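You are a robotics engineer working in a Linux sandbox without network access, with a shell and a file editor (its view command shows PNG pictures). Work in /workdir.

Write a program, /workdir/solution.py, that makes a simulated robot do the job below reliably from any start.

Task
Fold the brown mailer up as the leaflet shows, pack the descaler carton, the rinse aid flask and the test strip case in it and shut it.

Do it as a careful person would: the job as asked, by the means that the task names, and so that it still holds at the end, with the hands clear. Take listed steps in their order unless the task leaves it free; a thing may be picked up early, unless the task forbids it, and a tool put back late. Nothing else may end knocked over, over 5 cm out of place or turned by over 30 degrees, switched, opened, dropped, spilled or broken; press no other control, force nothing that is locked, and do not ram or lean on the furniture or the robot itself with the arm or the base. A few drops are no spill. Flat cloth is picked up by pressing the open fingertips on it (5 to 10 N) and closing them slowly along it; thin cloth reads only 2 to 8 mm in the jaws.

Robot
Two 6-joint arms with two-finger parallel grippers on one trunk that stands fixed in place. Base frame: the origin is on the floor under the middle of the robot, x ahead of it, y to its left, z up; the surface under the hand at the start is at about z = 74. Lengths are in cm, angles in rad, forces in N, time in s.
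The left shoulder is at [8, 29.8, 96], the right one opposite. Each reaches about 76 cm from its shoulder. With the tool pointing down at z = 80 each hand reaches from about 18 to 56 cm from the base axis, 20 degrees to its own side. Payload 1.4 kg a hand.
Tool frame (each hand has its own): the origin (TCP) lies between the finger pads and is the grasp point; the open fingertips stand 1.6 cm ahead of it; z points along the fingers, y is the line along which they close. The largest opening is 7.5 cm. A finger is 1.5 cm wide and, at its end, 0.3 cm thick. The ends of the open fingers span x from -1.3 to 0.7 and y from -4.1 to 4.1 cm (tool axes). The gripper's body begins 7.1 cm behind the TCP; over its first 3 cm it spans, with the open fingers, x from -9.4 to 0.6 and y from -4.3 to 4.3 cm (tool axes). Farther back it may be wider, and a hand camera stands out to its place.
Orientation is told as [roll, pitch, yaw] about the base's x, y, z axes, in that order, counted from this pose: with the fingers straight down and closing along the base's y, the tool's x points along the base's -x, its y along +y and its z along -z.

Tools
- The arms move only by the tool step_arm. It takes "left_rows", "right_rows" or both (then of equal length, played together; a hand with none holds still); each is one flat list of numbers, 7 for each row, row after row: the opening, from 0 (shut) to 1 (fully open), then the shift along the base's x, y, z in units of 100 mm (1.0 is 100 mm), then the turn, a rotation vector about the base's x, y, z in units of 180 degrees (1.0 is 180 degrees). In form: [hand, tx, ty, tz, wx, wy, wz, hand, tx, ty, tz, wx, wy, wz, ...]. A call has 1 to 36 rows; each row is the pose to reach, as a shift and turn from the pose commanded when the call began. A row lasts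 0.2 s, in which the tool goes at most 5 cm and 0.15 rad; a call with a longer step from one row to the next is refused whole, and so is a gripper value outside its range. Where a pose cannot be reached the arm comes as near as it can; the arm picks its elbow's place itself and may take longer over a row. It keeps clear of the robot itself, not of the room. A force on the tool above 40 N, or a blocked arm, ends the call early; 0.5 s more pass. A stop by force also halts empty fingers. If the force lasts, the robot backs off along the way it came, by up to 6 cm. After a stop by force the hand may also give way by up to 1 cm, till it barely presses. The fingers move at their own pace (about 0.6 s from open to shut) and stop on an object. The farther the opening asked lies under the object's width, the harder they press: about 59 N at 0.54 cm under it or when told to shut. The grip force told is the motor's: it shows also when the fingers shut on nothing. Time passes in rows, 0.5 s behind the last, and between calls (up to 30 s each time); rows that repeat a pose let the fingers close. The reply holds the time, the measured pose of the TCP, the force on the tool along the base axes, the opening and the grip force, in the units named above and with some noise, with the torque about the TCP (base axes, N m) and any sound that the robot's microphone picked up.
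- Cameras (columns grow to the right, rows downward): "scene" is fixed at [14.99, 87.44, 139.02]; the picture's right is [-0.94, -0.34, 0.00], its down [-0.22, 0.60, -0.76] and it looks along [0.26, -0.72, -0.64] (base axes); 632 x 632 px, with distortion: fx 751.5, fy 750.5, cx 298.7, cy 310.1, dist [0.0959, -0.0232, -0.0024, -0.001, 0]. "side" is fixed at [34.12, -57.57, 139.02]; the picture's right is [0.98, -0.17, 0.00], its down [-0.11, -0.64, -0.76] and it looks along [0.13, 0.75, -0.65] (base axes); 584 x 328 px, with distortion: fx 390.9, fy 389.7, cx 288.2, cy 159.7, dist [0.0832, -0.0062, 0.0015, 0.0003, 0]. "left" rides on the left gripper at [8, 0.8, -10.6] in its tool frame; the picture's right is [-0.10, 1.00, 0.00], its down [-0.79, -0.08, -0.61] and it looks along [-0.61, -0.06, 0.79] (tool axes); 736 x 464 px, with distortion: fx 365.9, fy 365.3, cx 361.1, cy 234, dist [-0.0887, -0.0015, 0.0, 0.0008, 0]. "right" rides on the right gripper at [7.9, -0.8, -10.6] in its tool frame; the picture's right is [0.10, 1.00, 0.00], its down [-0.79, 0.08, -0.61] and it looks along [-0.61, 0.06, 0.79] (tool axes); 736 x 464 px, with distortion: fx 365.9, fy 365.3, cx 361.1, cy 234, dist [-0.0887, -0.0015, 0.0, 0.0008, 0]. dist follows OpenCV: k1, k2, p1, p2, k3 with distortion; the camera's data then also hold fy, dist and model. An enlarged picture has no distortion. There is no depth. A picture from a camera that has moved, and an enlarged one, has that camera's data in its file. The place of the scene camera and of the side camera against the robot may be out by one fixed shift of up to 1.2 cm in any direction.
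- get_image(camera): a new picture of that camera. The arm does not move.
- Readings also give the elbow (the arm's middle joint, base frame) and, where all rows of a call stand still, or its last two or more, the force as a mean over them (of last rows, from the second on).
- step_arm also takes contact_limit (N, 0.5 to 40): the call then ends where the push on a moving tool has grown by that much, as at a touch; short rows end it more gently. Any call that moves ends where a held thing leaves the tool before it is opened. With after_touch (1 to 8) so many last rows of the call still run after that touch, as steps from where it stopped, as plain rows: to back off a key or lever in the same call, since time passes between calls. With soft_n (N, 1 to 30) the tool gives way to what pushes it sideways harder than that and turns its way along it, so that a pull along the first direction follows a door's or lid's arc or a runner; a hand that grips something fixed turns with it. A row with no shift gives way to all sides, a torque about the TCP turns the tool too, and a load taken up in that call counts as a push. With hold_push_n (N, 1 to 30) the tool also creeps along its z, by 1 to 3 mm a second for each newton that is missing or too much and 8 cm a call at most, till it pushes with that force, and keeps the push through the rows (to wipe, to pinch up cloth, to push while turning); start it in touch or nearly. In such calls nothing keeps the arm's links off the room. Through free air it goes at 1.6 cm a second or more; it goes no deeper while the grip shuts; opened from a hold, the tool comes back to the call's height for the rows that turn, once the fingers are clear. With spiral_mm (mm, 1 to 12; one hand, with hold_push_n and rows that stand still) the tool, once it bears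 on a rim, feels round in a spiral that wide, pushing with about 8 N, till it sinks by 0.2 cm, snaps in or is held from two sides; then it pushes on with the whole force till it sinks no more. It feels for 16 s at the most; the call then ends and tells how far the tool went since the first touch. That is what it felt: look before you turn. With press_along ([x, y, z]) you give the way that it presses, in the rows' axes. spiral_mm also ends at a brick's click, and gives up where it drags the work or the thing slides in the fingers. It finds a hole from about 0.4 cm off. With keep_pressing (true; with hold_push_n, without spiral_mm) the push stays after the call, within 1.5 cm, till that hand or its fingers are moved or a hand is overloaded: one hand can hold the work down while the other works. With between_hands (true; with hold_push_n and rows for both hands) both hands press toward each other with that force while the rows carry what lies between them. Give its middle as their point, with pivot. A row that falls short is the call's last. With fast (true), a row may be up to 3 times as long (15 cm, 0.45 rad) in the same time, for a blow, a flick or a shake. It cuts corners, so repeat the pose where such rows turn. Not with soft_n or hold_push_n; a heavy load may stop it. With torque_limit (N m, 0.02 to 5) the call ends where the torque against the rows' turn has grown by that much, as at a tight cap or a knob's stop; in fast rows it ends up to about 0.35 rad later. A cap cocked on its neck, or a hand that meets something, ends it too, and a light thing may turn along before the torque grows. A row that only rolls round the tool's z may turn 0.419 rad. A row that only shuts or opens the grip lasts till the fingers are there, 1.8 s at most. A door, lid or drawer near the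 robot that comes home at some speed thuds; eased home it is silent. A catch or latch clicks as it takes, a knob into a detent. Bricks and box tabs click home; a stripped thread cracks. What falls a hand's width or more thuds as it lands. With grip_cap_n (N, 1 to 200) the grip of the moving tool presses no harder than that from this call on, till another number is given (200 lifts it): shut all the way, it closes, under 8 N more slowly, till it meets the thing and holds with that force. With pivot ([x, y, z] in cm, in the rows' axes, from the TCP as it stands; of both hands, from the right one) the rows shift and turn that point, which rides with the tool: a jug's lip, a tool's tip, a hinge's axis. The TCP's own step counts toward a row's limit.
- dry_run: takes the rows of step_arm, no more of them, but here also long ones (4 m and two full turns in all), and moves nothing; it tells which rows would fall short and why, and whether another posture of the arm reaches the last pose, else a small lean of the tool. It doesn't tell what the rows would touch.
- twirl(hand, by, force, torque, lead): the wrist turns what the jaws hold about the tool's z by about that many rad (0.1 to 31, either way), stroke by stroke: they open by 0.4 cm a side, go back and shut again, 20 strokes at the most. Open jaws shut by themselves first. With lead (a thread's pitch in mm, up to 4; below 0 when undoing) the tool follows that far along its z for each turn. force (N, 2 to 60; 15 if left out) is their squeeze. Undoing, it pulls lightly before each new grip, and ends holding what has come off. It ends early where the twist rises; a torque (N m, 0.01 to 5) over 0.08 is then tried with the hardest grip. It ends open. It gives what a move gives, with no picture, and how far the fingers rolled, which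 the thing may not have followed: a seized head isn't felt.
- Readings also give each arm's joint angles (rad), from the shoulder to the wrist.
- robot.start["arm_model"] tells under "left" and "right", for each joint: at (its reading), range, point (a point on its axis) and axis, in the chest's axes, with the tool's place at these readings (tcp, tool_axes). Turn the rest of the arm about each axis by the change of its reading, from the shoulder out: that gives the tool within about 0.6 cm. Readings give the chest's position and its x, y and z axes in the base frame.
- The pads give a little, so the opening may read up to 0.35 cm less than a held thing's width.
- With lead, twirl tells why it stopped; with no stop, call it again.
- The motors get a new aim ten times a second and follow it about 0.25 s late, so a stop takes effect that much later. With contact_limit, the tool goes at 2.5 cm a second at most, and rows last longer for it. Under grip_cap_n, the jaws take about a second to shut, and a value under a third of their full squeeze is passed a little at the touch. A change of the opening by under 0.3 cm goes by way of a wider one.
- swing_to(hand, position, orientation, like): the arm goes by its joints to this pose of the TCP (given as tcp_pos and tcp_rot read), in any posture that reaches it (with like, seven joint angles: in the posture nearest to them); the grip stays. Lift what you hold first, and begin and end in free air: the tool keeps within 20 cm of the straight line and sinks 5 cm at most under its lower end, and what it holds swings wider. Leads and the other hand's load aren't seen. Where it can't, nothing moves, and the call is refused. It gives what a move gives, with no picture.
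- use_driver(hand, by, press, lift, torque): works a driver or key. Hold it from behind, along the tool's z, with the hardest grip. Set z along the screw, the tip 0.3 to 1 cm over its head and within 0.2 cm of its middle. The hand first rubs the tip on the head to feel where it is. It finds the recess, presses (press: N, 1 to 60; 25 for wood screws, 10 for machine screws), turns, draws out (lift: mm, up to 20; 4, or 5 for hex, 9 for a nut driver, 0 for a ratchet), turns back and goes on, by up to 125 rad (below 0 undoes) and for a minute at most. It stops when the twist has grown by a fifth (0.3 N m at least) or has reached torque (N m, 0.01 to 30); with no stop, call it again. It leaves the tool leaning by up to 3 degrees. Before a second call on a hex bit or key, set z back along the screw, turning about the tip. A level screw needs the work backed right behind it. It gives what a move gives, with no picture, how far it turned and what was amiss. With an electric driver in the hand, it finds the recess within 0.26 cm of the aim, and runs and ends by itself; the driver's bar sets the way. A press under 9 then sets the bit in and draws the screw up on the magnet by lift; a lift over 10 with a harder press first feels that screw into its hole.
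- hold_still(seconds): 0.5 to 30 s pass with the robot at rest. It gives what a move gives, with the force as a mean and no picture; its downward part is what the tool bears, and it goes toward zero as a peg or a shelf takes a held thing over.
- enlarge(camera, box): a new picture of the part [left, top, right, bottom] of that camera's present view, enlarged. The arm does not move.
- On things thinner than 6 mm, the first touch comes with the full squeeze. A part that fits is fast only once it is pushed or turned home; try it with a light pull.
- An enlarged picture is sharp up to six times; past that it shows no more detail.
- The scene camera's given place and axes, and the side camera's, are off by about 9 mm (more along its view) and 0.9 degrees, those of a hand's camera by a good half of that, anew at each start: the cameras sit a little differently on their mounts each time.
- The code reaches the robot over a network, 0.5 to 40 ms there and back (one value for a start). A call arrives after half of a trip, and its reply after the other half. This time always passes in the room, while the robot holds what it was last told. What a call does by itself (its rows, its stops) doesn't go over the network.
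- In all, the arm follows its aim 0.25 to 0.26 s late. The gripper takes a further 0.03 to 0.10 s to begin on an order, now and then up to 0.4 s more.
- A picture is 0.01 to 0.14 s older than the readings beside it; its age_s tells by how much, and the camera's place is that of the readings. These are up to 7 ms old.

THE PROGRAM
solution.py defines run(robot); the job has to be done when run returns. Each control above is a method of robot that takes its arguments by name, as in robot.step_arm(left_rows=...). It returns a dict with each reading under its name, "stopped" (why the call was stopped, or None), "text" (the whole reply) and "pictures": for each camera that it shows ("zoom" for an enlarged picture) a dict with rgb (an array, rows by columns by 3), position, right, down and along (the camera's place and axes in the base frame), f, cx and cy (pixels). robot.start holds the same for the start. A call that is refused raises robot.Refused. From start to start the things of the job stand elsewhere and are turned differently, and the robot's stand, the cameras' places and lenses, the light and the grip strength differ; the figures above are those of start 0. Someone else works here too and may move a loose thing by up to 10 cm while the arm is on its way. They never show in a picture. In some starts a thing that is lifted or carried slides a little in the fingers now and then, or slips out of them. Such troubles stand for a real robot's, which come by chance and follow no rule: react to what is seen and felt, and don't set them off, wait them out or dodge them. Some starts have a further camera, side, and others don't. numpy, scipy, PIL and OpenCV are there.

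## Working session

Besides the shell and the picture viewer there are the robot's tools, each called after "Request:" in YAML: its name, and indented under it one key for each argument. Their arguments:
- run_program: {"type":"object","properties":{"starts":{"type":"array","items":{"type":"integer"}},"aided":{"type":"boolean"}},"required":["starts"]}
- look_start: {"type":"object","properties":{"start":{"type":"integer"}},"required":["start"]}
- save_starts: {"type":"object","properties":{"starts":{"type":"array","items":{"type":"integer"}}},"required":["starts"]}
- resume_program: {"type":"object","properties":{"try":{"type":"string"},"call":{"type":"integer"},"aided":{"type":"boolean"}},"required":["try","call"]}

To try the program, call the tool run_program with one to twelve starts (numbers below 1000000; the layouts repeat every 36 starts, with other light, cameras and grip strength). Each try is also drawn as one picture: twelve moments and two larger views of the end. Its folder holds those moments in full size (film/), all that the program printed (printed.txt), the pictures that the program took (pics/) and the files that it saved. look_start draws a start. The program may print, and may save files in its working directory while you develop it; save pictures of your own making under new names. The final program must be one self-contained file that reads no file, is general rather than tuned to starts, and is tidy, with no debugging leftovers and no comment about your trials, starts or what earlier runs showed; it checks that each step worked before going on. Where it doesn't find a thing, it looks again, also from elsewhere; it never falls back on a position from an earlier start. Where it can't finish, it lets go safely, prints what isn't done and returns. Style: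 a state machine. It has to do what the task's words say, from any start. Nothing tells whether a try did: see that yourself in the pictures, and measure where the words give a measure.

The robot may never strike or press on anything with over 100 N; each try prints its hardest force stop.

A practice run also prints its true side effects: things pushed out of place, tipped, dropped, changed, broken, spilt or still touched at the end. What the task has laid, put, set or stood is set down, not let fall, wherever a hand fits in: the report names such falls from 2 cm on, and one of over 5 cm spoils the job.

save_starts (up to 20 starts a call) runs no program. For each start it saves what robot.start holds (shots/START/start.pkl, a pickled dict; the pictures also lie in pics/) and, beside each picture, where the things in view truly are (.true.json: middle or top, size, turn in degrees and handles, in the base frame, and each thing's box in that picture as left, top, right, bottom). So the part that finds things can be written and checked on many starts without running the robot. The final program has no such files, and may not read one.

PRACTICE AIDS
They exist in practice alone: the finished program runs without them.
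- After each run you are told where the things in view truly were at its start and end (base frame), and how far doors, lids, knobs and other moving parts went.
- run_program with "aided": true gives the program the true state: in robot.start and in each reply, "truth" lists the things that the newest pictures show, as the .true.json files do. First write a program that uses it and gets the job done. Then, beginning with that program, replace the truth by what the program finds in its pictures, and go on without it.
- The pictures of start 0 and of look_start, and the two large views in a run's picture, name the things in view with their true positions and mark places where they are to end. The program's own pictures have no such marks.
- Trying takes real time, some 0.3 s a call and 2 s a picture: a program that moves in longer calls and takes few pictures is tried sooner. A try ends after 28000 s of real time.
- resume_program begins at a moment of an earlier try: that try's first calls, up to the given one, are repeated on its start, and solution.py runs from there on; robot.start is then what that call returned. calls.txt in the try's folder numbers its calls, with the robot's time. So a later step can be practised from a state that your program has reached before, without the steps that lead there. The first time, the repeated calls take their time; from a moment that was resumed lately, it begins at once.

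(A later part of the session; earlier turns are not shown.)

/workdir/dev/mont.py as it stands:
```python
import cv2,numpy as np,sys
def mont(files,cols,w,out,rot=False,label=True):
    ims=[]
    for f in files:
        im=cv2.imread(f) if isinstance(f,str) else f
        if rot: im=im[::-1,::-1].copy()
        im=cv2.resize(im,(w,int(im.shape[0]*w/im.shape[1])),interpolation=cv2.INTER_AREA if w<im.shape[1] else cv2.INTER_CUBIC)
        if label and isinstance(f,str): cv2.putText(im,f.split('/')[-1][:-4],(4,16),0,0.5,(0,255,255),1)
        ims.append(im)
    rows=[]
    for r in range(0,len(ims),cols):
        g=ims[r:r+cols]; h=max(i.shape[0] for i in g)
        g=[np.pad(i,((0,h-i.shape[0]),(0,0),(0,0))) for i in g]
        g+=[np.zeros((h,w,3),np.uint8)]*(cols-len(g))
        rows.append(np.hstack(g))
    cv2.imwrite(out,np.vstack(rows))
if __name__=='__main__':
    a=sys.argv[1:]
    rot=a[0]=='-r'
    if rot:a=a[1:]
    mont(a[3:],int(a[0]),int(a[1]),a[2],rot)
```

View /workdir/runs/048_start20/film.png

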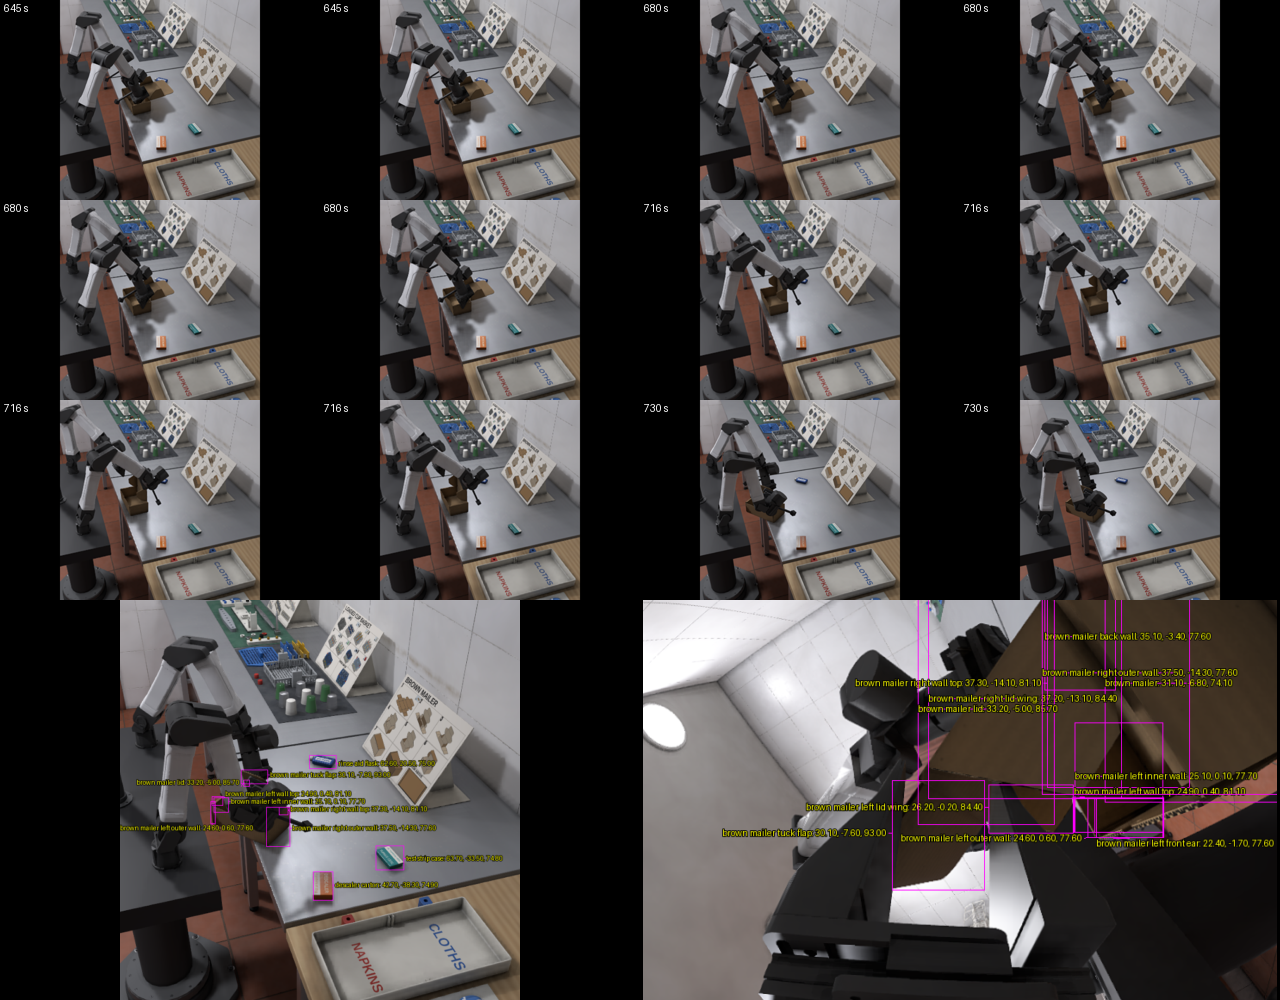

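```bash
cd /workdir; sim/run dev/mont.py 4 400 view/m.png runs/048_start20/pics/4{45,49,52,55,58,62,65,69,72,75,79,82,85,88}_zoom.png; cat dev/base.py; cat dev/p5.py
```

```text
import numpy as np, cv2, pickle, time
from scipy.spatial.transform import Rotation as Ro
np.set_printoptions(precision=2,suppress=True,linewidth=170)
D=np.pi/180
A=lambda *v: np.array(v,float)
def rot(v): return Ro.from_rotvec(np.asarray(v,float)).as_matrix()
def rvec(R): return Ro.from_matrix(R).as_rotvec()
def Rx(a): return rot([a*D,0,0])
def Ry(a): return rot([0,a*D,0])
def Rz(a): return rot([0,0,a*D])
def unit(v): v=np.asarray(v,float); return v/np.linalg.norm(v)
DOWN=np.diag([-1.,1,-1])
def from_rpy(r): return Ro.from_euler('xyz',r).as_matrix()@DOWN
def to_rpy(R): return Ro.from_matrix(R@DOWN).as_euler('xyz')
def aim(z,tail):
    z=unit(z); x=-np.asarray(tail,float); x=unit(x-z*(x@z)); return np.c_[x,np.cross(z,x),z]
HANDS=('left','right')
SIDE={'left':1,'right':-1}
LO=A(-2.58,-1.53,0.04,-1.535,0.04,-2.058); HI=A(3.01,2.05,3.05,1.535,3.10,2.058)
FORE=np.hypot(24.5,6.0); FORE_A=np.arctan2(6.0,24.5)
def ik(h,p,R):
    """six joint angles (mirror-free signs as read) or None"""
    sg=SIDE[h]; W=p-4.4*R[:,0]-16.63*R[:,2]-A(6,30*sg,96)
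    a=np.arctan2(W[1],W[0]); u=A(np.cos(a),np.sin(a),0); n=A(-u[1],u[0],0)
    z=R[:,2]; b=np.arcsin(np.clip(z@n,-1,1)); ph=np.arctan2(-(z@u),-z[2])
    r=np.hypot(W[0],W[1])-2+7.4*np.sin(ph); e=W[2]+7.4*np.cos(ph); d=np.hypot(r,e)
    c=(d*d+26.4**2-FORE**2)/(2*d*26.4)
    if abs(c)>1: return None
    q2=np.arctan2(r,e)-np.arccos(c)
    q3=(np.arctan2(r-26.4*np.sin(q2),e-26.4*np.cos(q2))+FORE_A-q2)%(2*np.pi)
    R5=rot(A(0,0,a))@rot(A(0,ph,0))@rot(A(b,0,0))@DOWN; M=R5.T@R
    g=np.arctan2(M[1,0],M[0,0])
    return A(-sg*a,q2,q3,ph+np.pi-q2-q3,np.pi/2+sg*b,-sg*g)
def fk(h,q):
    sg=SIDE[h]; a=-sg*q[0]; ph=q[1]+q[2]+q[3]-np.pi; Y=rot(A(0,0,a))
    f=q[1]+q[2]-FORE_A
    W=A(2+26.4*np.sin(q[1])+FORE*np.sin(f)-7.4*np.sin(ph),0,26.4*np.cos(q[1])+FORE*np.cos(f)-7.4*np.cos(ph))
    R=Y@rot(A(0,ph,0))@rot(A(sg*(q[4]-np.pi/2),0,0))@DOWN@rot(A(0,0,-sg*q[5]))
    return A(6,30*sg,96)+Y@W+4.4*R[:,0]+16.63*R[:,2],R
def margin(h,p,R):
    q=ik(h,p,R)
    return -9 if q is None else min((q-LO).min(),(HI-q).min(),q[2]-FORE_A-0.2)
KP=A(80,80,80,10,10,10)
class Rig:
    def __init__(s,robot):
        s.robot=robot; s.r=robot.start; s.log=[]; s.quiet=False
        if 'left_tcp_pos' not in s.r: s.r=robot.hold_still(seconds=0.5)
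        s.off={h:np.zeros(6) for h in HANDS}; s.cap={h:200 for h in HANDS}
        s.cmd={h:s.read(h) for h in HANDS}; s.des=dict(s.cmd); s.grip={h:min(1,s.r[h+'_gripper_width']/7.5) for h in HANDS}
        s.band={h:np.array([[-.25,-1.3,-1.0,-.9,-.6,-.6],[.25,1.3,.8,.9,.6,.6]])*D for h in HANDS}
        s.dirn={h:np.zeros(6) for h in HANDS}; s.push={h:np.zeros(6) for h in HANDS}
    def read(s,h): return A(*s.r[h+'_tcp_pos']),from_rpy(s.r[h+'_tcp_rot'])
    def pose(s,h): return fk(h,s.q(h))
    def force(s,h): return A(*s.r[h+'_force'])
    def q(s,h): return np.delete(A(*s.r[h+'_joint angles']),2)+s.off[h]
    def comp(s,h,q,w=None):
        w=s.push[h] if w is None else w
        if w.any(): q=q+(jac(h,q).T@A(*(w[:3]/100),*w[3:]))/KP
        lo,hi=s.band[h]; return fk(h,np.clip(q-s.off[h]+(lo+hi)/2+(hi-lo)/2*s.dirn[h],LO,HI))
    def send(s,seq,kw={}):
        hs=list(seq); N=len(seq[hs[0]])
        for a in range(0,N,36):
            args={}
            for h in hs:
                p0,R0=s.cmd[h]
                args[h+'_rows']=[float(x) for p,R,g in seq[h][a:a+36] for x in (min(1,max(0,g)),*((p-p0)/10),*(rvec(R@R0.T)/np.pi))]
            s.r=s.robot.step_arm(**args,**kw)
            for h in hs:
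                p,R,g=seq[h][a:a+36][-1]; s.cmd[h]=(p,R); s.grip[h]=g
            s.log.append((s.r['t'],{h:(s.cmd[h],s.des[h],s.q(h),A(*s.force(h),*s.r[h+'_torque'])) for h in HANDS}))
            extra=[l for l in s.r['text'].split('\n') if not l.startswith(('t:','left_','right_','chest','left joints','right joints','stops so far'))]
            if extra: print('  !!',s.r['t'],' | '.join(extra))
            if s.r['stopped']:
                for h in HANDS: s.sync(h)
                return False
            if 'out of reach' in s.r['text']:
                for h in hs:
                    try: s.r=s.robot.swing_to(hand=h,position=s.r[h+'_tcp_pos'],orientation=s.r[h+'_tcp_rot'],like=s.r[h+'_joint angles']); print('  resync',s.r['t'])
                    except s.robot.Refused as e: print('  resync refused',e)
                    s.sync(h)
                return False
        return True
    def sync(s,h): s.cmd[h]=s.read(h); s.des[h]=s.pose(h); s.dirn[h][:]=0; s.push[h]=np.zeros(6)
    def play(s,step=2.5,turn=0.1,hold=0,kw={},free=False,**paths):
        """paths: hand -> list of (p,R,grip), same length; played together"""
        hs=list(paths); seq={h:[] for h in hs}; last={h:(*s.des[h],s.grip[h],s.push[h]) for h in hs}
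        for k in range(len(paths[hs[0]])):
            n=1; tg={}
            for h in hs:
                p,R,g,w=(*paths[h][k],np.zeros(6))[:4]; p0,R0,g0,w0=last[h]
                tg[h]=(p0 if p is None else np.asarray(p,float),R0 if R is None else R,g0 if g is None else g,w0 if w is None else w)
                n=max(n,int(np.ceil(np.linalg.norm(tg[h][3][:3]-w0[:3])/4-1e-6)))
                n=max(n,int(np.ceil(np.linalg.norm(tg[h][0]-p0)/step-1e-6)),int(np.ceil(np.linalg.norm(rvec(tg[h][1]@R0.T))/turn-1e-6)))
            for h in hs:
                p,R,g,f=tg[h]; p0,R0,g0,f0=last[h]; w=rvec(R@R0.T)
                for i in range(1,n+1): seq[h].append((p0+(p-p0)*i/n,rot(w*i/n)@R0,g0+(g-g0)*i/n,f0+(f-f0)*i/n))
                last[h]=tg[h]
        for h in hs:
            for p,R,g,f in seq[h]:
                if margin(h,p,R)<0: raise RuntimeError('out of reach %s %s %s'%(h,p,ik(h,p,R)))
        out={}; q_before={h:s.q(h) for h in hs}
        for h in hs:
            q0=ik(h,*s.des[h]); out[h]=[]
            for p,R,g,f in seq[h]:
                q=ik(h,p,R); s.dirn[h]=np.clip(s.dirn[h]+np.clip((q-q0)/(0.15*D),-1,1),-1,1); q0=q
                out[h].append((*s.comp(h,q,f),g))
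            out[h]+=[out[h][-1]]*hold
            s.des[h]=seq[h][-1][:2]; s.push[h]=seq[h][-1][3]
        ok=s.send(out,kw)
        if ok and free:
            for h in hs: s.learn(h,q_before[h])
        return ok
    def learn(s,h,q0):
        q=s.q(h); e=ik(h,*s.cmd[h])+s.off[h]-q
        for j in range(6):
            d=s.dirn[h][j]
            if abs(d)>0.99 and ((q[j]-q0[j])*d>0.1*D or (e[j]-s.band[h][int(d>0),j])*d>0) and abs(e[j])<2.5*D:
                s.band[h][int(d>0),j]+=0.6*(e[j]-s.band[h][int(d>0),j])
    def dry(s,**paths):
        args={}
        for h in paths:
            p0,R0=s.cmd[h]; args[h+'_rows']=[float(x) for p,R,g in paths[h] for x in (g,*((p-p0)/10),*(rvec(R@R0.T)/np.pi))]
        return s.robot.dry_run(**args)['text']
    def go(s,h,p=None,R=None,g=None,**k): return s.play(**{h:[(p,R,g,None)]},**k)
    def travel(s,h,p,R,g=None,**k):
        q0=ik(h,*s.des[h]); q1=ik(h,p,R)
        if margin(h,p,R)<0: raise RuntimeError('out of reach %s %s %s'%(h,p,q1))
        n=int(max(np.abs(q1-q0).max()/0.11,np.linalg.norm(p-s.des[h][0])/3.5))+1
        return s.play(**{h:[(*fk(h,q0+(q1-q0)*i/n),g) for i in range(1,n+1)]},step=4.4,turn=0.135,**k)
    def err(s,h):
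        pm,Rm=s.pose(h); p,R=s.des[h]; return p-pm,rvec(R@Rm.T)
    def settle(s,*hs,tol=0.15,n=4):
        for i in range(n):
            todo=[h for h in hs if np.linalg.norm(s.err(h)[0])>tol]
            if not todo: break
            q0={h:s.q(h) for h in todo}; seq={}
            for h in todo:
                q=ik(h,*s.des[h]); e=q-q0[h]
                s.dirn[h]=np.where(abs(e)>A(.06,.08,.08,.15,.15,.4)*D,np.sign(e),s.dirn[h]*0.5)
                seq[h]=[(*s.comp(h,q),s.grip[h])]*2
            s.send(seq)
            for h in todo: s.learn(h,q0[h])
    def show(s,h,tag=''):
        p,R=s.pose(h); e,w=s.err(h); print(tag,'t%.1f'%s.r['t'],h[0],'p',p,'err',e,'w',np.round(w/D,1),'F',s.force(h),'g',s.r[h+'_gripper_width'])
    def pic(s,c):
        r=s.robot.get_image(camera=c); s.truth=r.get('truth'); return r['pictures'][c]
    def zoom(s,c,P,rad):
        k=s.robot.start['pictures'].get(c) or s.pic(c)
        q=np.asarray(P)-k['position']; z=q@k['along']
        u=k['cx']+k['f']*q@k['right']/z; v=k['cy']+k['f']*q@k['down']/z; d=k['f']*rad/z
        H,W=k['rgb'].shape[:2]
        r=s.robot.enlarge(camera=c,box=[int(max(u-d,0)),int(max(v-d,0)),int(min(u+d,W)),int(min(v+d,H))]); s.truth=r.get('truth')
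        return r['pictures']['zoom']
def things(r):
    t=r['truth'] if isinstance(r,dict) and 'truth' in r else r
    if isinstance(t,dict): t=t['things']
    return {x['name'].replace('brown mailer ','').replace('brown ',''):x for x in t}
def angles(r):
    T=things(r); m=T.get('mailer')
    ab=lambda n:''.join(w[0] for w in n.split()).upper()
    return (('%s y%s t%s '%(m['centre'],m['yaw'],m['tilt'])) if m else '')+' '.join('%s=%.0f'%(ab(n),T[n]['now']) for n in sorted(T) if 'now' in T[n])

class Frame:
    def __init__(s,c,yaw): s.c=A(c[0],c[1],74.0); s.R=Rz(yaw); s.yaw=yaw
    def P(s,*v): return s.c+s.R@A(*v)
    def V(s,*v): return s.R@A(*v)
    def tool(s,tip,z,tail,g=0,off=(0,0,1.6),f=(0,0,0)):
        R=aim(s.V(*z),s.V(*tail)); F=s.V(*f); return s.P(*tip)-R@A(*off),R,g,A(*F,*np.cross(R@A(*off)/100,F))
def truth_frame(r):
    m=things(r)['mailer']; return Frame(m['centre'],m['yaw'])
sn=lambda a:np.sin(a*D); cs=lambda a:np.cos(a*D)
def project(k,P):
    q=np.asarray(P,float)-k['position']; z=q@k['along']; z=np.where(z>0.5,z,np.nan)
    x=q@k['right']/z; y=q@k['down']/z
    if 'dist' in k:
        k1,k2,p1,p2,k3=k['dist']; r2=x*x+y*y; r2=np.where(r2<2.2,r2,np.nan); s=1+r2*(k1+r2*(k2+r2*k3))
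        x,y=x*s+2*p1*x*y+p2*(r2+2*x*x),y*s+p1*(r2+2*y*y)+2*p2*x*y
    return np.stack([k['cx']+k['f']*x,k['cy']+k.get('fy',k['f'])*y],-1)
def rays(k,uv):
    uv=np.asarray(uv,float); x=(uv[...,0]-k['cx'])/k['f']; y=(uv[...,1]-k['cy'])/k.get('fy',k['f'])
    if 'dist' in k:
        k1,k2,p1,p2,k3=k['dist']; a,b=x,y
        for _ in range(8):
            r2=x*x+y*y; s=1+r2*(k1+r2*(k2+r2*k3))
            x,y=(a-2*p1*x*y-p2*(r2+2*x*x))/s,(b-p1*(r2+2*y*y)-2*p2*x*y)/s
    return x[...,None]*k['right']+y[...,None]*k['down']+k['along']
def on_plane(k,uv,z):
    d=rays(k,uv); return k['position']+d*((z-k['position'][2])/d[...,2])[...,None]
def sample(k,P):
    uv=np.nan_to_num(project(k,P),nan=-99).astype(np.float32)
    return cv2.remap(k['rgb'],uv[...,0],uv[...,1],cv2.INTER_LINEAR)
def jac(h,q,off=(0,0,0)):
    """6x6: tip velocity (cm) and turn (rad) per joint rad"""
    p0,R0=fk(h,q); J=np.zeros((6,6))
    for j in range(6):
        d=np.zeros(6); d[j]=1e-5; p,R=fk(h,q+d)
        J[:3,j]=(p+R@A(*off)-p0-R0@A(*off))/1e-5; J[3:,j]=rvec(R@R0.T)/1e-5
    return J
from itertools import product
X,Y,Z=np.eye(3)
HAND={1:'right',-1:'left'}
OTHER={'left':'right','right':'left'}
def way(o,a): return o*cs(a)+Z*sn(a)
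def W(tip,z,tail,g=0,f=(0,0,0),jaw=None,lean=0):
    """waypoint in the box frame; jaw: direction of the finger whose tip is placed"""
    R=aim(z,tail)@Ry(-lean); off=A(0.6*np.clip(lean/8,-1,1),0 if jaw is None else np.sign(R[:,1]@jaw)*3.75*g,1.6)
    return A(*tip)-R@off,R,g,A(*f,*np.cross(R@off/100,f))
def world(F,path): return [(F.c+F.R@p,F.R@R,g,A(*F.R@w[:3],*F.R@w[3:])) for p,R,g,w in path]
def turned(path,about,Q,shift=0): return [(about+Q@(p-about)+shift,Q@R,g,A(*Q@w[:3],*Q@w[3:])) for p,R,g,w in path]
def loaded(w,f,m=(0,0,0)): return w[0],w[1],w[2],A(*f,*m)
def opened(w,g): return w[0],w[1],g,w[3]
def drawn(w,d,g=None): return w[0]-d*w[1][:,2],w[1],w[2] if g is None else g,np.zeros(6)
def raised(w,d,g=None): return w[0]+d*Z,w[1],w[2] if g is None else g,np.zeros(6)
FINGER=np.array([(-0.2,0.2,0.7,0.9),(-1.2,0.3,-1.7,1.8),(-1.4,0.9,-4.6,2.2),(-5,0.7,-5,1.8),(-8,0.3,-6,1.5)])
BODY=np.array([(x,y,-8,2.0) for x in (-1,-7.8) for y in (-2.8,0,2.8)]+[(-4.4,y,-8.8,2.2) for y in (-3.4,3.4)]+[(-4.4,0,z,3.3) for z in (-11.5,-15.5,-19)]+[(1,0,-13,1),(4.5,0,-12.5,1),(8.5,0,-11.3,1.9)])
def balls(h,p,R,g,q=None):
    q=ik(h,p,R) if q is None else q; a=-SIDE[h]*q[0]; u=A(np.cos(a),np.sin(a),0); d=lambda t:u*np.sin(t)+Z*np.cos(t)
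    B=np.vstack([(FINGER+(0,3.75*g,0,0))*(1,k,1,1) for k in (1,-1)]+[BODY]); B[:,:3]=p+B[:,:3]@R.T
    S=A(6,30*SIDE[h],96)+2*u; E=S+26.4*d(q[1]); J=E+FORE*d(q[1]+q[2]-FORE_A); ph=q[1]+q[2]+q[3]-np.pi; Wc=J-7.4*d(ph); n=d(ph+np.pi/2); K=E+6*d(q[1]+q[2]-np.pi/2)
    arm=[(*(Wc+4.5*n),3.8),(*J,4.6)]+[(*(K+(J-K)*t),4.0) for t in (0.05,0.25,0.45,0.65,0.82)]+[(*E,5.0)]+[(*(S+(E-S)*t),4.2) for t in (0.5,0.75)]
    return np.vstack([B,arm])
def gap(B,C): return (np.linalg.norm(B[:,None,:3]-C[None,:,:3],axis=2)-B[:,None,3]-C[None,:,3]).min()
def room(B): return min((np.hypot(np.maximum(B[:-3,0]-15,0),np.maximum(B[:-3,2]-89,0))-B[:-3,3]).min(),(B[10:,2]-B[10:,3]).min()-74)
def ease(h,path):
    """how easily the hand follows a path (above 0: it can), and the room it sweeps"""
    m=1; swept=[]
    for p,R,g,w in path:
        q=ik(h,p,R); m=min(m,(margin(h,p,R)-0.03)/0.25,-1 if q is None else (q[2]-FORE_A-0.4)/0.5)
        if m<0: return m-1,None
        swept.append(balls(h,p,R,g)); m=min(m,(room(swept[-1])-0.8)/3)
    return m,np.vstack(swept)
def pry(H,o,L,tail,lean,top=28,N=21):
    a0=max(L+0.7-7.5,-0.5); wide=L+0.7-a0; P=H+o*a0+0.3*Z
    def w(a,width,up=0,f=0,edge=0):
        p,R,g,F=W(P+up*Z,-way(o,a+90),tail,width/7.5,-f*Z,-o,lean); F[3:]+=np.cross(o*0.07,-edge*Z); return p,R,g,F
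    sq=lambda w,by=1.0:opened(w,w[2]-by/7.5)
    return dict(over=[w(-2,wide,6),w(-2,wide,0.9)],press=[w(-2,wide,0,3),w(-2.3,wide,0,N,2)],close=[sq(w(-2.3,L-a0,0,N,2))],
        lift=[sq(w(a,L-a0*cs(a),0,N,-a/20)) for a in np.linspace(0,top,5)[1:]],leave=[w(top,7.5,0,N),w(top,7.5,0.3,2),w(top-4,7.5,2),w(top/2,7.5,6)])
def wedge(H,o,L,tail,lean,t,top,k,a0=10,pre=5.5,rest=88):
    r=L-1.2; k=1.2*k; shut=t>22; full=0 if shut else 7.5; H=H+0.3*o*shut
    def w(a,r,width,f=(0,0,0),up=0,t=t): return W(H+way(o,a)*r+(0.15+up)*Z+0.15*way(o,a-90)*min(1,a/60),-way(o,90-t),tail,width/7.5,f,o,lean)
    def at(a):
        e=90-t; bite=np.interp(a,(a0,35,70),(L*sn(a0)-0.3,L*sn(a0)-0.3,L-r)); Ft=k*(0.47*a+5)*D/(L/100 if a<e else r/100)
        f=Ft*way(o,a+90)-np.interp(a,(30,70,100,140),(pre,3,2.5,1))*way(o,a); wd=np.interp(a,(20,80),(full,0.4*full))
        if a<e: return W(H+0.15*Z+way(o,a)*L-bite*way(o,e-12*shut),-way(o,e),tail,wd/7.5,f,o,lean)
        return w(a,r,wd,f)
    low=0.15 if t>4 else 0.35; first=at(a0)
    return dict(over=[w(0,L+1,full,up=6),w(0,L+1,full,up=low+0.1)],meet=[raised(first,0),first],lift=[at(a) for a in np.arange(a0+10,91,10)],
        fold=[at(a) for a in np.linspace(100,top,6)],back=[at(a) for a in np.linspace(top,rest+10,4)[1:]]+[loaded(at(rest),(0,0,0))])
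def holder(P,tail,lean,tilt=0,g=1,f=25):
    z=-way(np.cross(tail,Z),90+tilt); w=lambda up,f=0:W(A(*P,0.3+up),z,tail,g,-f*Z,lean=lean)
    return dict(over=[w(11),w(0.8)],press=[w(0,3),w(0,3),w(0,f)],leave=[w(0),w(1.5),w(11)])
def clamp(P,z,tail,lean): return W(P,z,tail,0,lean=lean)
def flat(m): return [w for part in m.values() for w in part]
def ends(m): return [w for part in m.values() for w in (part[0],part[len(part)//2],part[-1])]
FLAP={'front wall':(A(0,-5.39,0),-Y,6.91,0.317),'right lid wing':(A(8.72,18.3,0),X,6.0,0.16),'left lid wing':(A(-8.72,18.3,0),-X,6.0,0.16),
      'right inner wall':(A(17.41,0,0),X,6.89,0.086),'left inner wall':(A(-17.41,0,0),-X,6.89,0.086)}
def ranked(F,options):
    out=[]
    for h,m,cost,tag in options:
        e,B=ease(h,world(F,ends(m)))
        if e>0: out.append((e-cost,h,m,B,tag))
    return sorted(out,key=lambda x:-x[0])
def plan_pry(F,name,hands=HANDS):
    H,o,L,k=FLAP[name]; n=np.cross(Z,o)
    return ranked(F,((h,pry(H+d*n,o,L,sg*n,lean,top),abs(lean)/60+(30-top)/12,(d,sg,lean,top)) for h in hands for d in ((-7,-3.5,3.5,7) if 'front' in name else (0,)) for sg in (1,-1) for lean in (-14,0,12,22,30) for top in (26,30)))
def plan_wedge(F,name,top,spots,hands=HANDS):
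    H,o,L,k=FLAP[name]; n=np.cross(Z,o); best=None
    for h in hands:
        push=ranked(F,((h,wedge(H+d*n,o,L,sg*n,lean,t,top,k),abs(lean)/100+max(0,20-t+12*(t>22))/50,(d,sg,lean,t)) for d in ((-7,-3.5,3.5,7) if 'front' in name else (0,)) for sg in (1,-1) for lean in (-15,0,15,28) for t in (0,10,20,25,32)))[:20]
        hold=ranked(F,((OTHER[h],holder(P,Rz(a)@X,lean),c,(P,a,lean)) for P,c in spots for a in range(0,360,45) for lean in (-20,0,18,30)))
        for a in push:
            for b in hold:
                sc=min(a[0],b[0])+0.2*(a[0]+b[0])-abs((A(*b[4][0],0)-H)@n-a[4][0])/25
                if best and sc<best[0]: continue
                g=gap(a[3],balls(b[1],*world(F,b[2]['press'])[0][:3])); sc-=max(0,6-g)/5
                if g>3.5 and (not best or sc>best[0]): best=(sc,a,b,g)
    return best
BASE_SPOTS=[((x,y),0) for x in (-7,-3.5,0,3.5,7) for y in (-1,1)]
class Job:
    def __init__(s,robot):
        s.G=Rig(robot); s.robot=robot; s.F=truth_frame(s.G.r); s.held={}; s.ang={}; s.shots=True; s.sim=type(getattr(robot,'_r',robot)).__name__=='Sim'
    def look(s,h=None):
        if not s.sim and ('mailer' not in things(s.G.r) or h=='all'):
            s.note(); s.G.zoom('side',s.F.P(0,3,3),12); s.G.r['truth']=s.G.truth
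        s.F=truth_frame(s.G.r); s.note()
    def note(s): s.ang.update({n:t['now'] for n,t in things(s.G.r).items() if 'now' in t})
    def mark(s,tag,h=None):
        r=s.G.r; s.note(); print('%-9s'%tag,'t%.0f'%r['t'],' '.join(w for w in angles(r).split() if not w.endswith(('=0','=-0','=1','=-1'))),*(['| e',s.F.R.T@s.G.err(h)[0],'w',np.round(s.F.R.T@s.G.err(h)[1]/D),'F',np.round(s.F.R.T@s.G.force(h)),'g',r[h+'_gripper_width'],r[h+'_gripper_force']] if h else []))
        if s.sim: s.robot.snap(tag); s.robot.report()
    def shot(s,cams=('side',),at=(0,5,5),rad=22):
        if not s.sim and s.shots:
            for c in cams: s.G.zoom(c,s.F.P(*at),rad)
    def move(s,h,path,**k): return s.G.play(**{h:world(s.F,path)},**k)
    def wait(s,t): s.G.r=s.robot.hold_still(seconds=t)
    def park(s,h):
        p,R=s.G.des[h]; s.G.go(h,A(p[0],p[1],max(p[2],88)),R); s.G.travel(h,A(30,36*SIDE[h],96),DOWN)
    def over(s,h,w,z=87):
        (p,R,g,_),=world(s.F,[w]); s.G.travel(h,A(p[0],p[1],max(p[2],z)),R,g)
    def hold(s,h,m):
        s.over(h,m['over'][0]); s.move(h,m['over'],step=2,hold=1,free=True); s.move(h,m['press'],step=0.4); s.held[h]=m
    def let_go(s,h): s.move(h,s.held.pop(h)['leave'],step=1.5)
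    def pry(s,name,hands=HANDS):
        sc,h,m,B,tag=plan_pry(s.F,name,hands)[0]; print('pry',name,h,tag,round(sc,2))
        s.over(h,m['over'][0]); s.move(h,m['over'],hold=1,free=True); s.G.settle(h); s.move(h,m['press'],step=0.4,hold=1); s.mark('pressed',h)
        s.move(h,m['close'],hold=4,kw=dict(grip_cap_n=13)); s.mark('pinched',h); s.move(h,m['lift'],step=2,turn=0.1,hold=8); s.mark('tilted',h)
        s.move(h,m['leave'],step=1.5,kw=dict(grip_cap_n=200)); s.look(h); s.mark('pried'); return h
    def wedge(s,name,top,spots,hands=HANDS,wait=10):
        sc,a,b,g=plan_wedge(s.F,name,top,spots,hands); print('wedge',name,a[1],a[4],'hold',b[4],'gap %.1f score %.2f'%(g,sc)); h,m=a[1:3]
        s.park(h); s.hold(b[1],b[2]); s.over(h,m['over'][0]); s.move(h,m['over'],hold=1,free=True); s.G.settle(h); s.mark('beside',h)
        s.move(h,m['meet'],step=0.5,hold=1); s.mark('met',h); s.move(h,m['lift'][:3],step=1); s.mark('lifting',h); s.move(h,m['lift'][3:],step=1); s.mark('lifted',h)
        if top>100: s.move(h,m['fold'],step=1); s.mark('folded',h); s.wait(wait); s.mark('held',h); s.move(h,m['back'],step=1.5); s.mark('eased',h)
        return h,m
    def carry(s,h,grip,c,yaw):
        F0=s.F; n=int(max(abs(yaw-F0.yaw)/6,np.linalg.norm(A(*c)-F0.c[:2])/1.5))+2
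        Fs=[Frame(F0.c[:2]+(A(*c)-F0.c[:2])*u,F0.yaw+(yaw-F0.yaw)*u) for u in np.linspace(0,1,n)]
        s.G.play(**{h:[world(F,[raised(grip,0.4)])[0] for F in Fs]+world(Fs[-1],[grip])},turn=0.13,hold=1); s.F=Fs[-1]; s.G.settle(h); s.mark('carried',h)
def ear(k,j,wall0=84,wall=89):
    """k: right/left, j: back/front"""
    H=A(k*9.49,j*5.39,0.15); top=149 if j>0 else 155
    def w(e,g=0,m=0,wall=wall,e_at=None,r=3.4,out=0):
        up=way(j*Y,wall); n=way(j*Y,wall+90); d=k*X*cs(e)+n*sn(e); d2=d if e_at is None else k*X*cs(e_at)+n*sn(e_at)
        p,R,g,_=W(H+r*d2+4.6*up-out*n,-up,-j*d,g,lean=22*(j>0)); return p,R,g,A(0,0,0,*(m*0.128*(0.47*e+5)*D*np.cross(d,-k*X*sn(e)+n*cs(e))))
    e0=0 if j>0 else 22
    first=w(e0,0.45,0,wall0,0,3.2,0.2*(j<0))
    return dict(over=[raised(first,7),first],shut=[w(e0+8,0.3,0,wall0),w(e0+8,0,0,wall0)],fold=[w(e,0,1) for e in np.linspace(e0+20,top,12)],back=[w(e,0,(e-90)/70) for e in np.linspace(top,92,6)[1:]],leave=[w(92,0.25),w(92,0.25),raised(w(92,0.25),7)])
def side_point(k,a,b,r):
    o=k*X; return A(k*9.82,-0.4,0.15)+6.91*way(o,a)+0.68*way(o,a+b/2)+r*way(o,a+b)+0.15*way(o,a+b-90)
def roll(k,lean=22):
    o=k*X
    def w(a,b,r,t,width,f=(0,0,0),back=0): return W(side_point(k,a,b,r)+back*o,-way(o,90-t),Y,width/7.5,f,-o,lean)
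    def edge(a,b,bite,pre):
        return W(side_point(k,a,b,6.89)+0.3*o-bite*way(o,70),-way(o,58),Y,0,-pre*way(o,a+b/2)+1.5*way(o,a+b+90),-o,lean)
    start=W(A(k*25.5,-0.4,0.4),-way(o,58),Y,0,lean=lean)
    return dict(over=[raised(start,6),start],meet=[edge(0,11,0.9,2.5)],lift=[edge(8,18,0.9,3),edge(16,24,1.0,2.5),edge(26,30,1.8,2),edge(36,36,3.2,1)],
      curl=[w(46,44,3.3,33,0,-2.5*o,0.3),w(60,50,3.3,35,0,-3*o,0.3),w(74,58,3.3,38,3,3*way(o,215),0.2),w(84,72,3.3,38,7.5,3*way(o,225)),w(90,88,3.3,36,7.5,3*way(o,240))],
      home=[w(91,90,3.3,34,4.5,-2*Z)],down=[w(91,b,3.3,t,(0.68*sn(b/2)+3.3*sn(b)-0.15*cs(b)+0.1)/cs(t)-0.35,-f*Z) for b,t,f in ((110,26,3),(130,17,3),(150,8,2),(168,2,1))],
      shut=[w(90,180,3.5,0,0.98),opened(w(90,180,3.5,0,0.98),0)],leave=[opened(w(90,180,3.5,0,0.98),0.35),raised(w(90,180,3.5,0,0.98),8,0.35)])
def do_ear(s,k,j):
    h=HAND[k]; m=ear(k,j,s.ang['back wall' if j>0 else 'front wall']); s.over(h,m['over'][0],90); s.move(h,m['over'],hold=1,free=True); s.G.settle(h); s.move(h,m['shut'],hold=3); s.mark('ear held',h)
    s.move(h,m['fold'][:6],turn=0.13); s.mark('ear half',h); s.move(h,m['fold'][6:],turn=0.13); s.mark('ear over',h); s.wait(6.5+1.5*j); s.move(h,m['back'],turn=0.13); s.mark('ear back',h); s.move(h,m['leave']); s.mark('ear free')
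def do_side(s,k):
    h=HAND[k]; m=roll(k); s.over(h,m['over'][0],88); s.move(h,m['over'],hold=1,free=True); s.G.settle(h); s.move(h,m['meet'],step=0.5,hold=1); s.mark('met',h)
    for part in ('lift','curl','home','down'):
        for w in m[part]: s.move(h,[w],step=1); s.mark(part,h)
    s.move(h,m['shut'],hold=4); s.mark('shut',h); s.shot(at=(0,0,4),rad=16); s.move(h,m['leave'],hold=1); s.mark('left')
```

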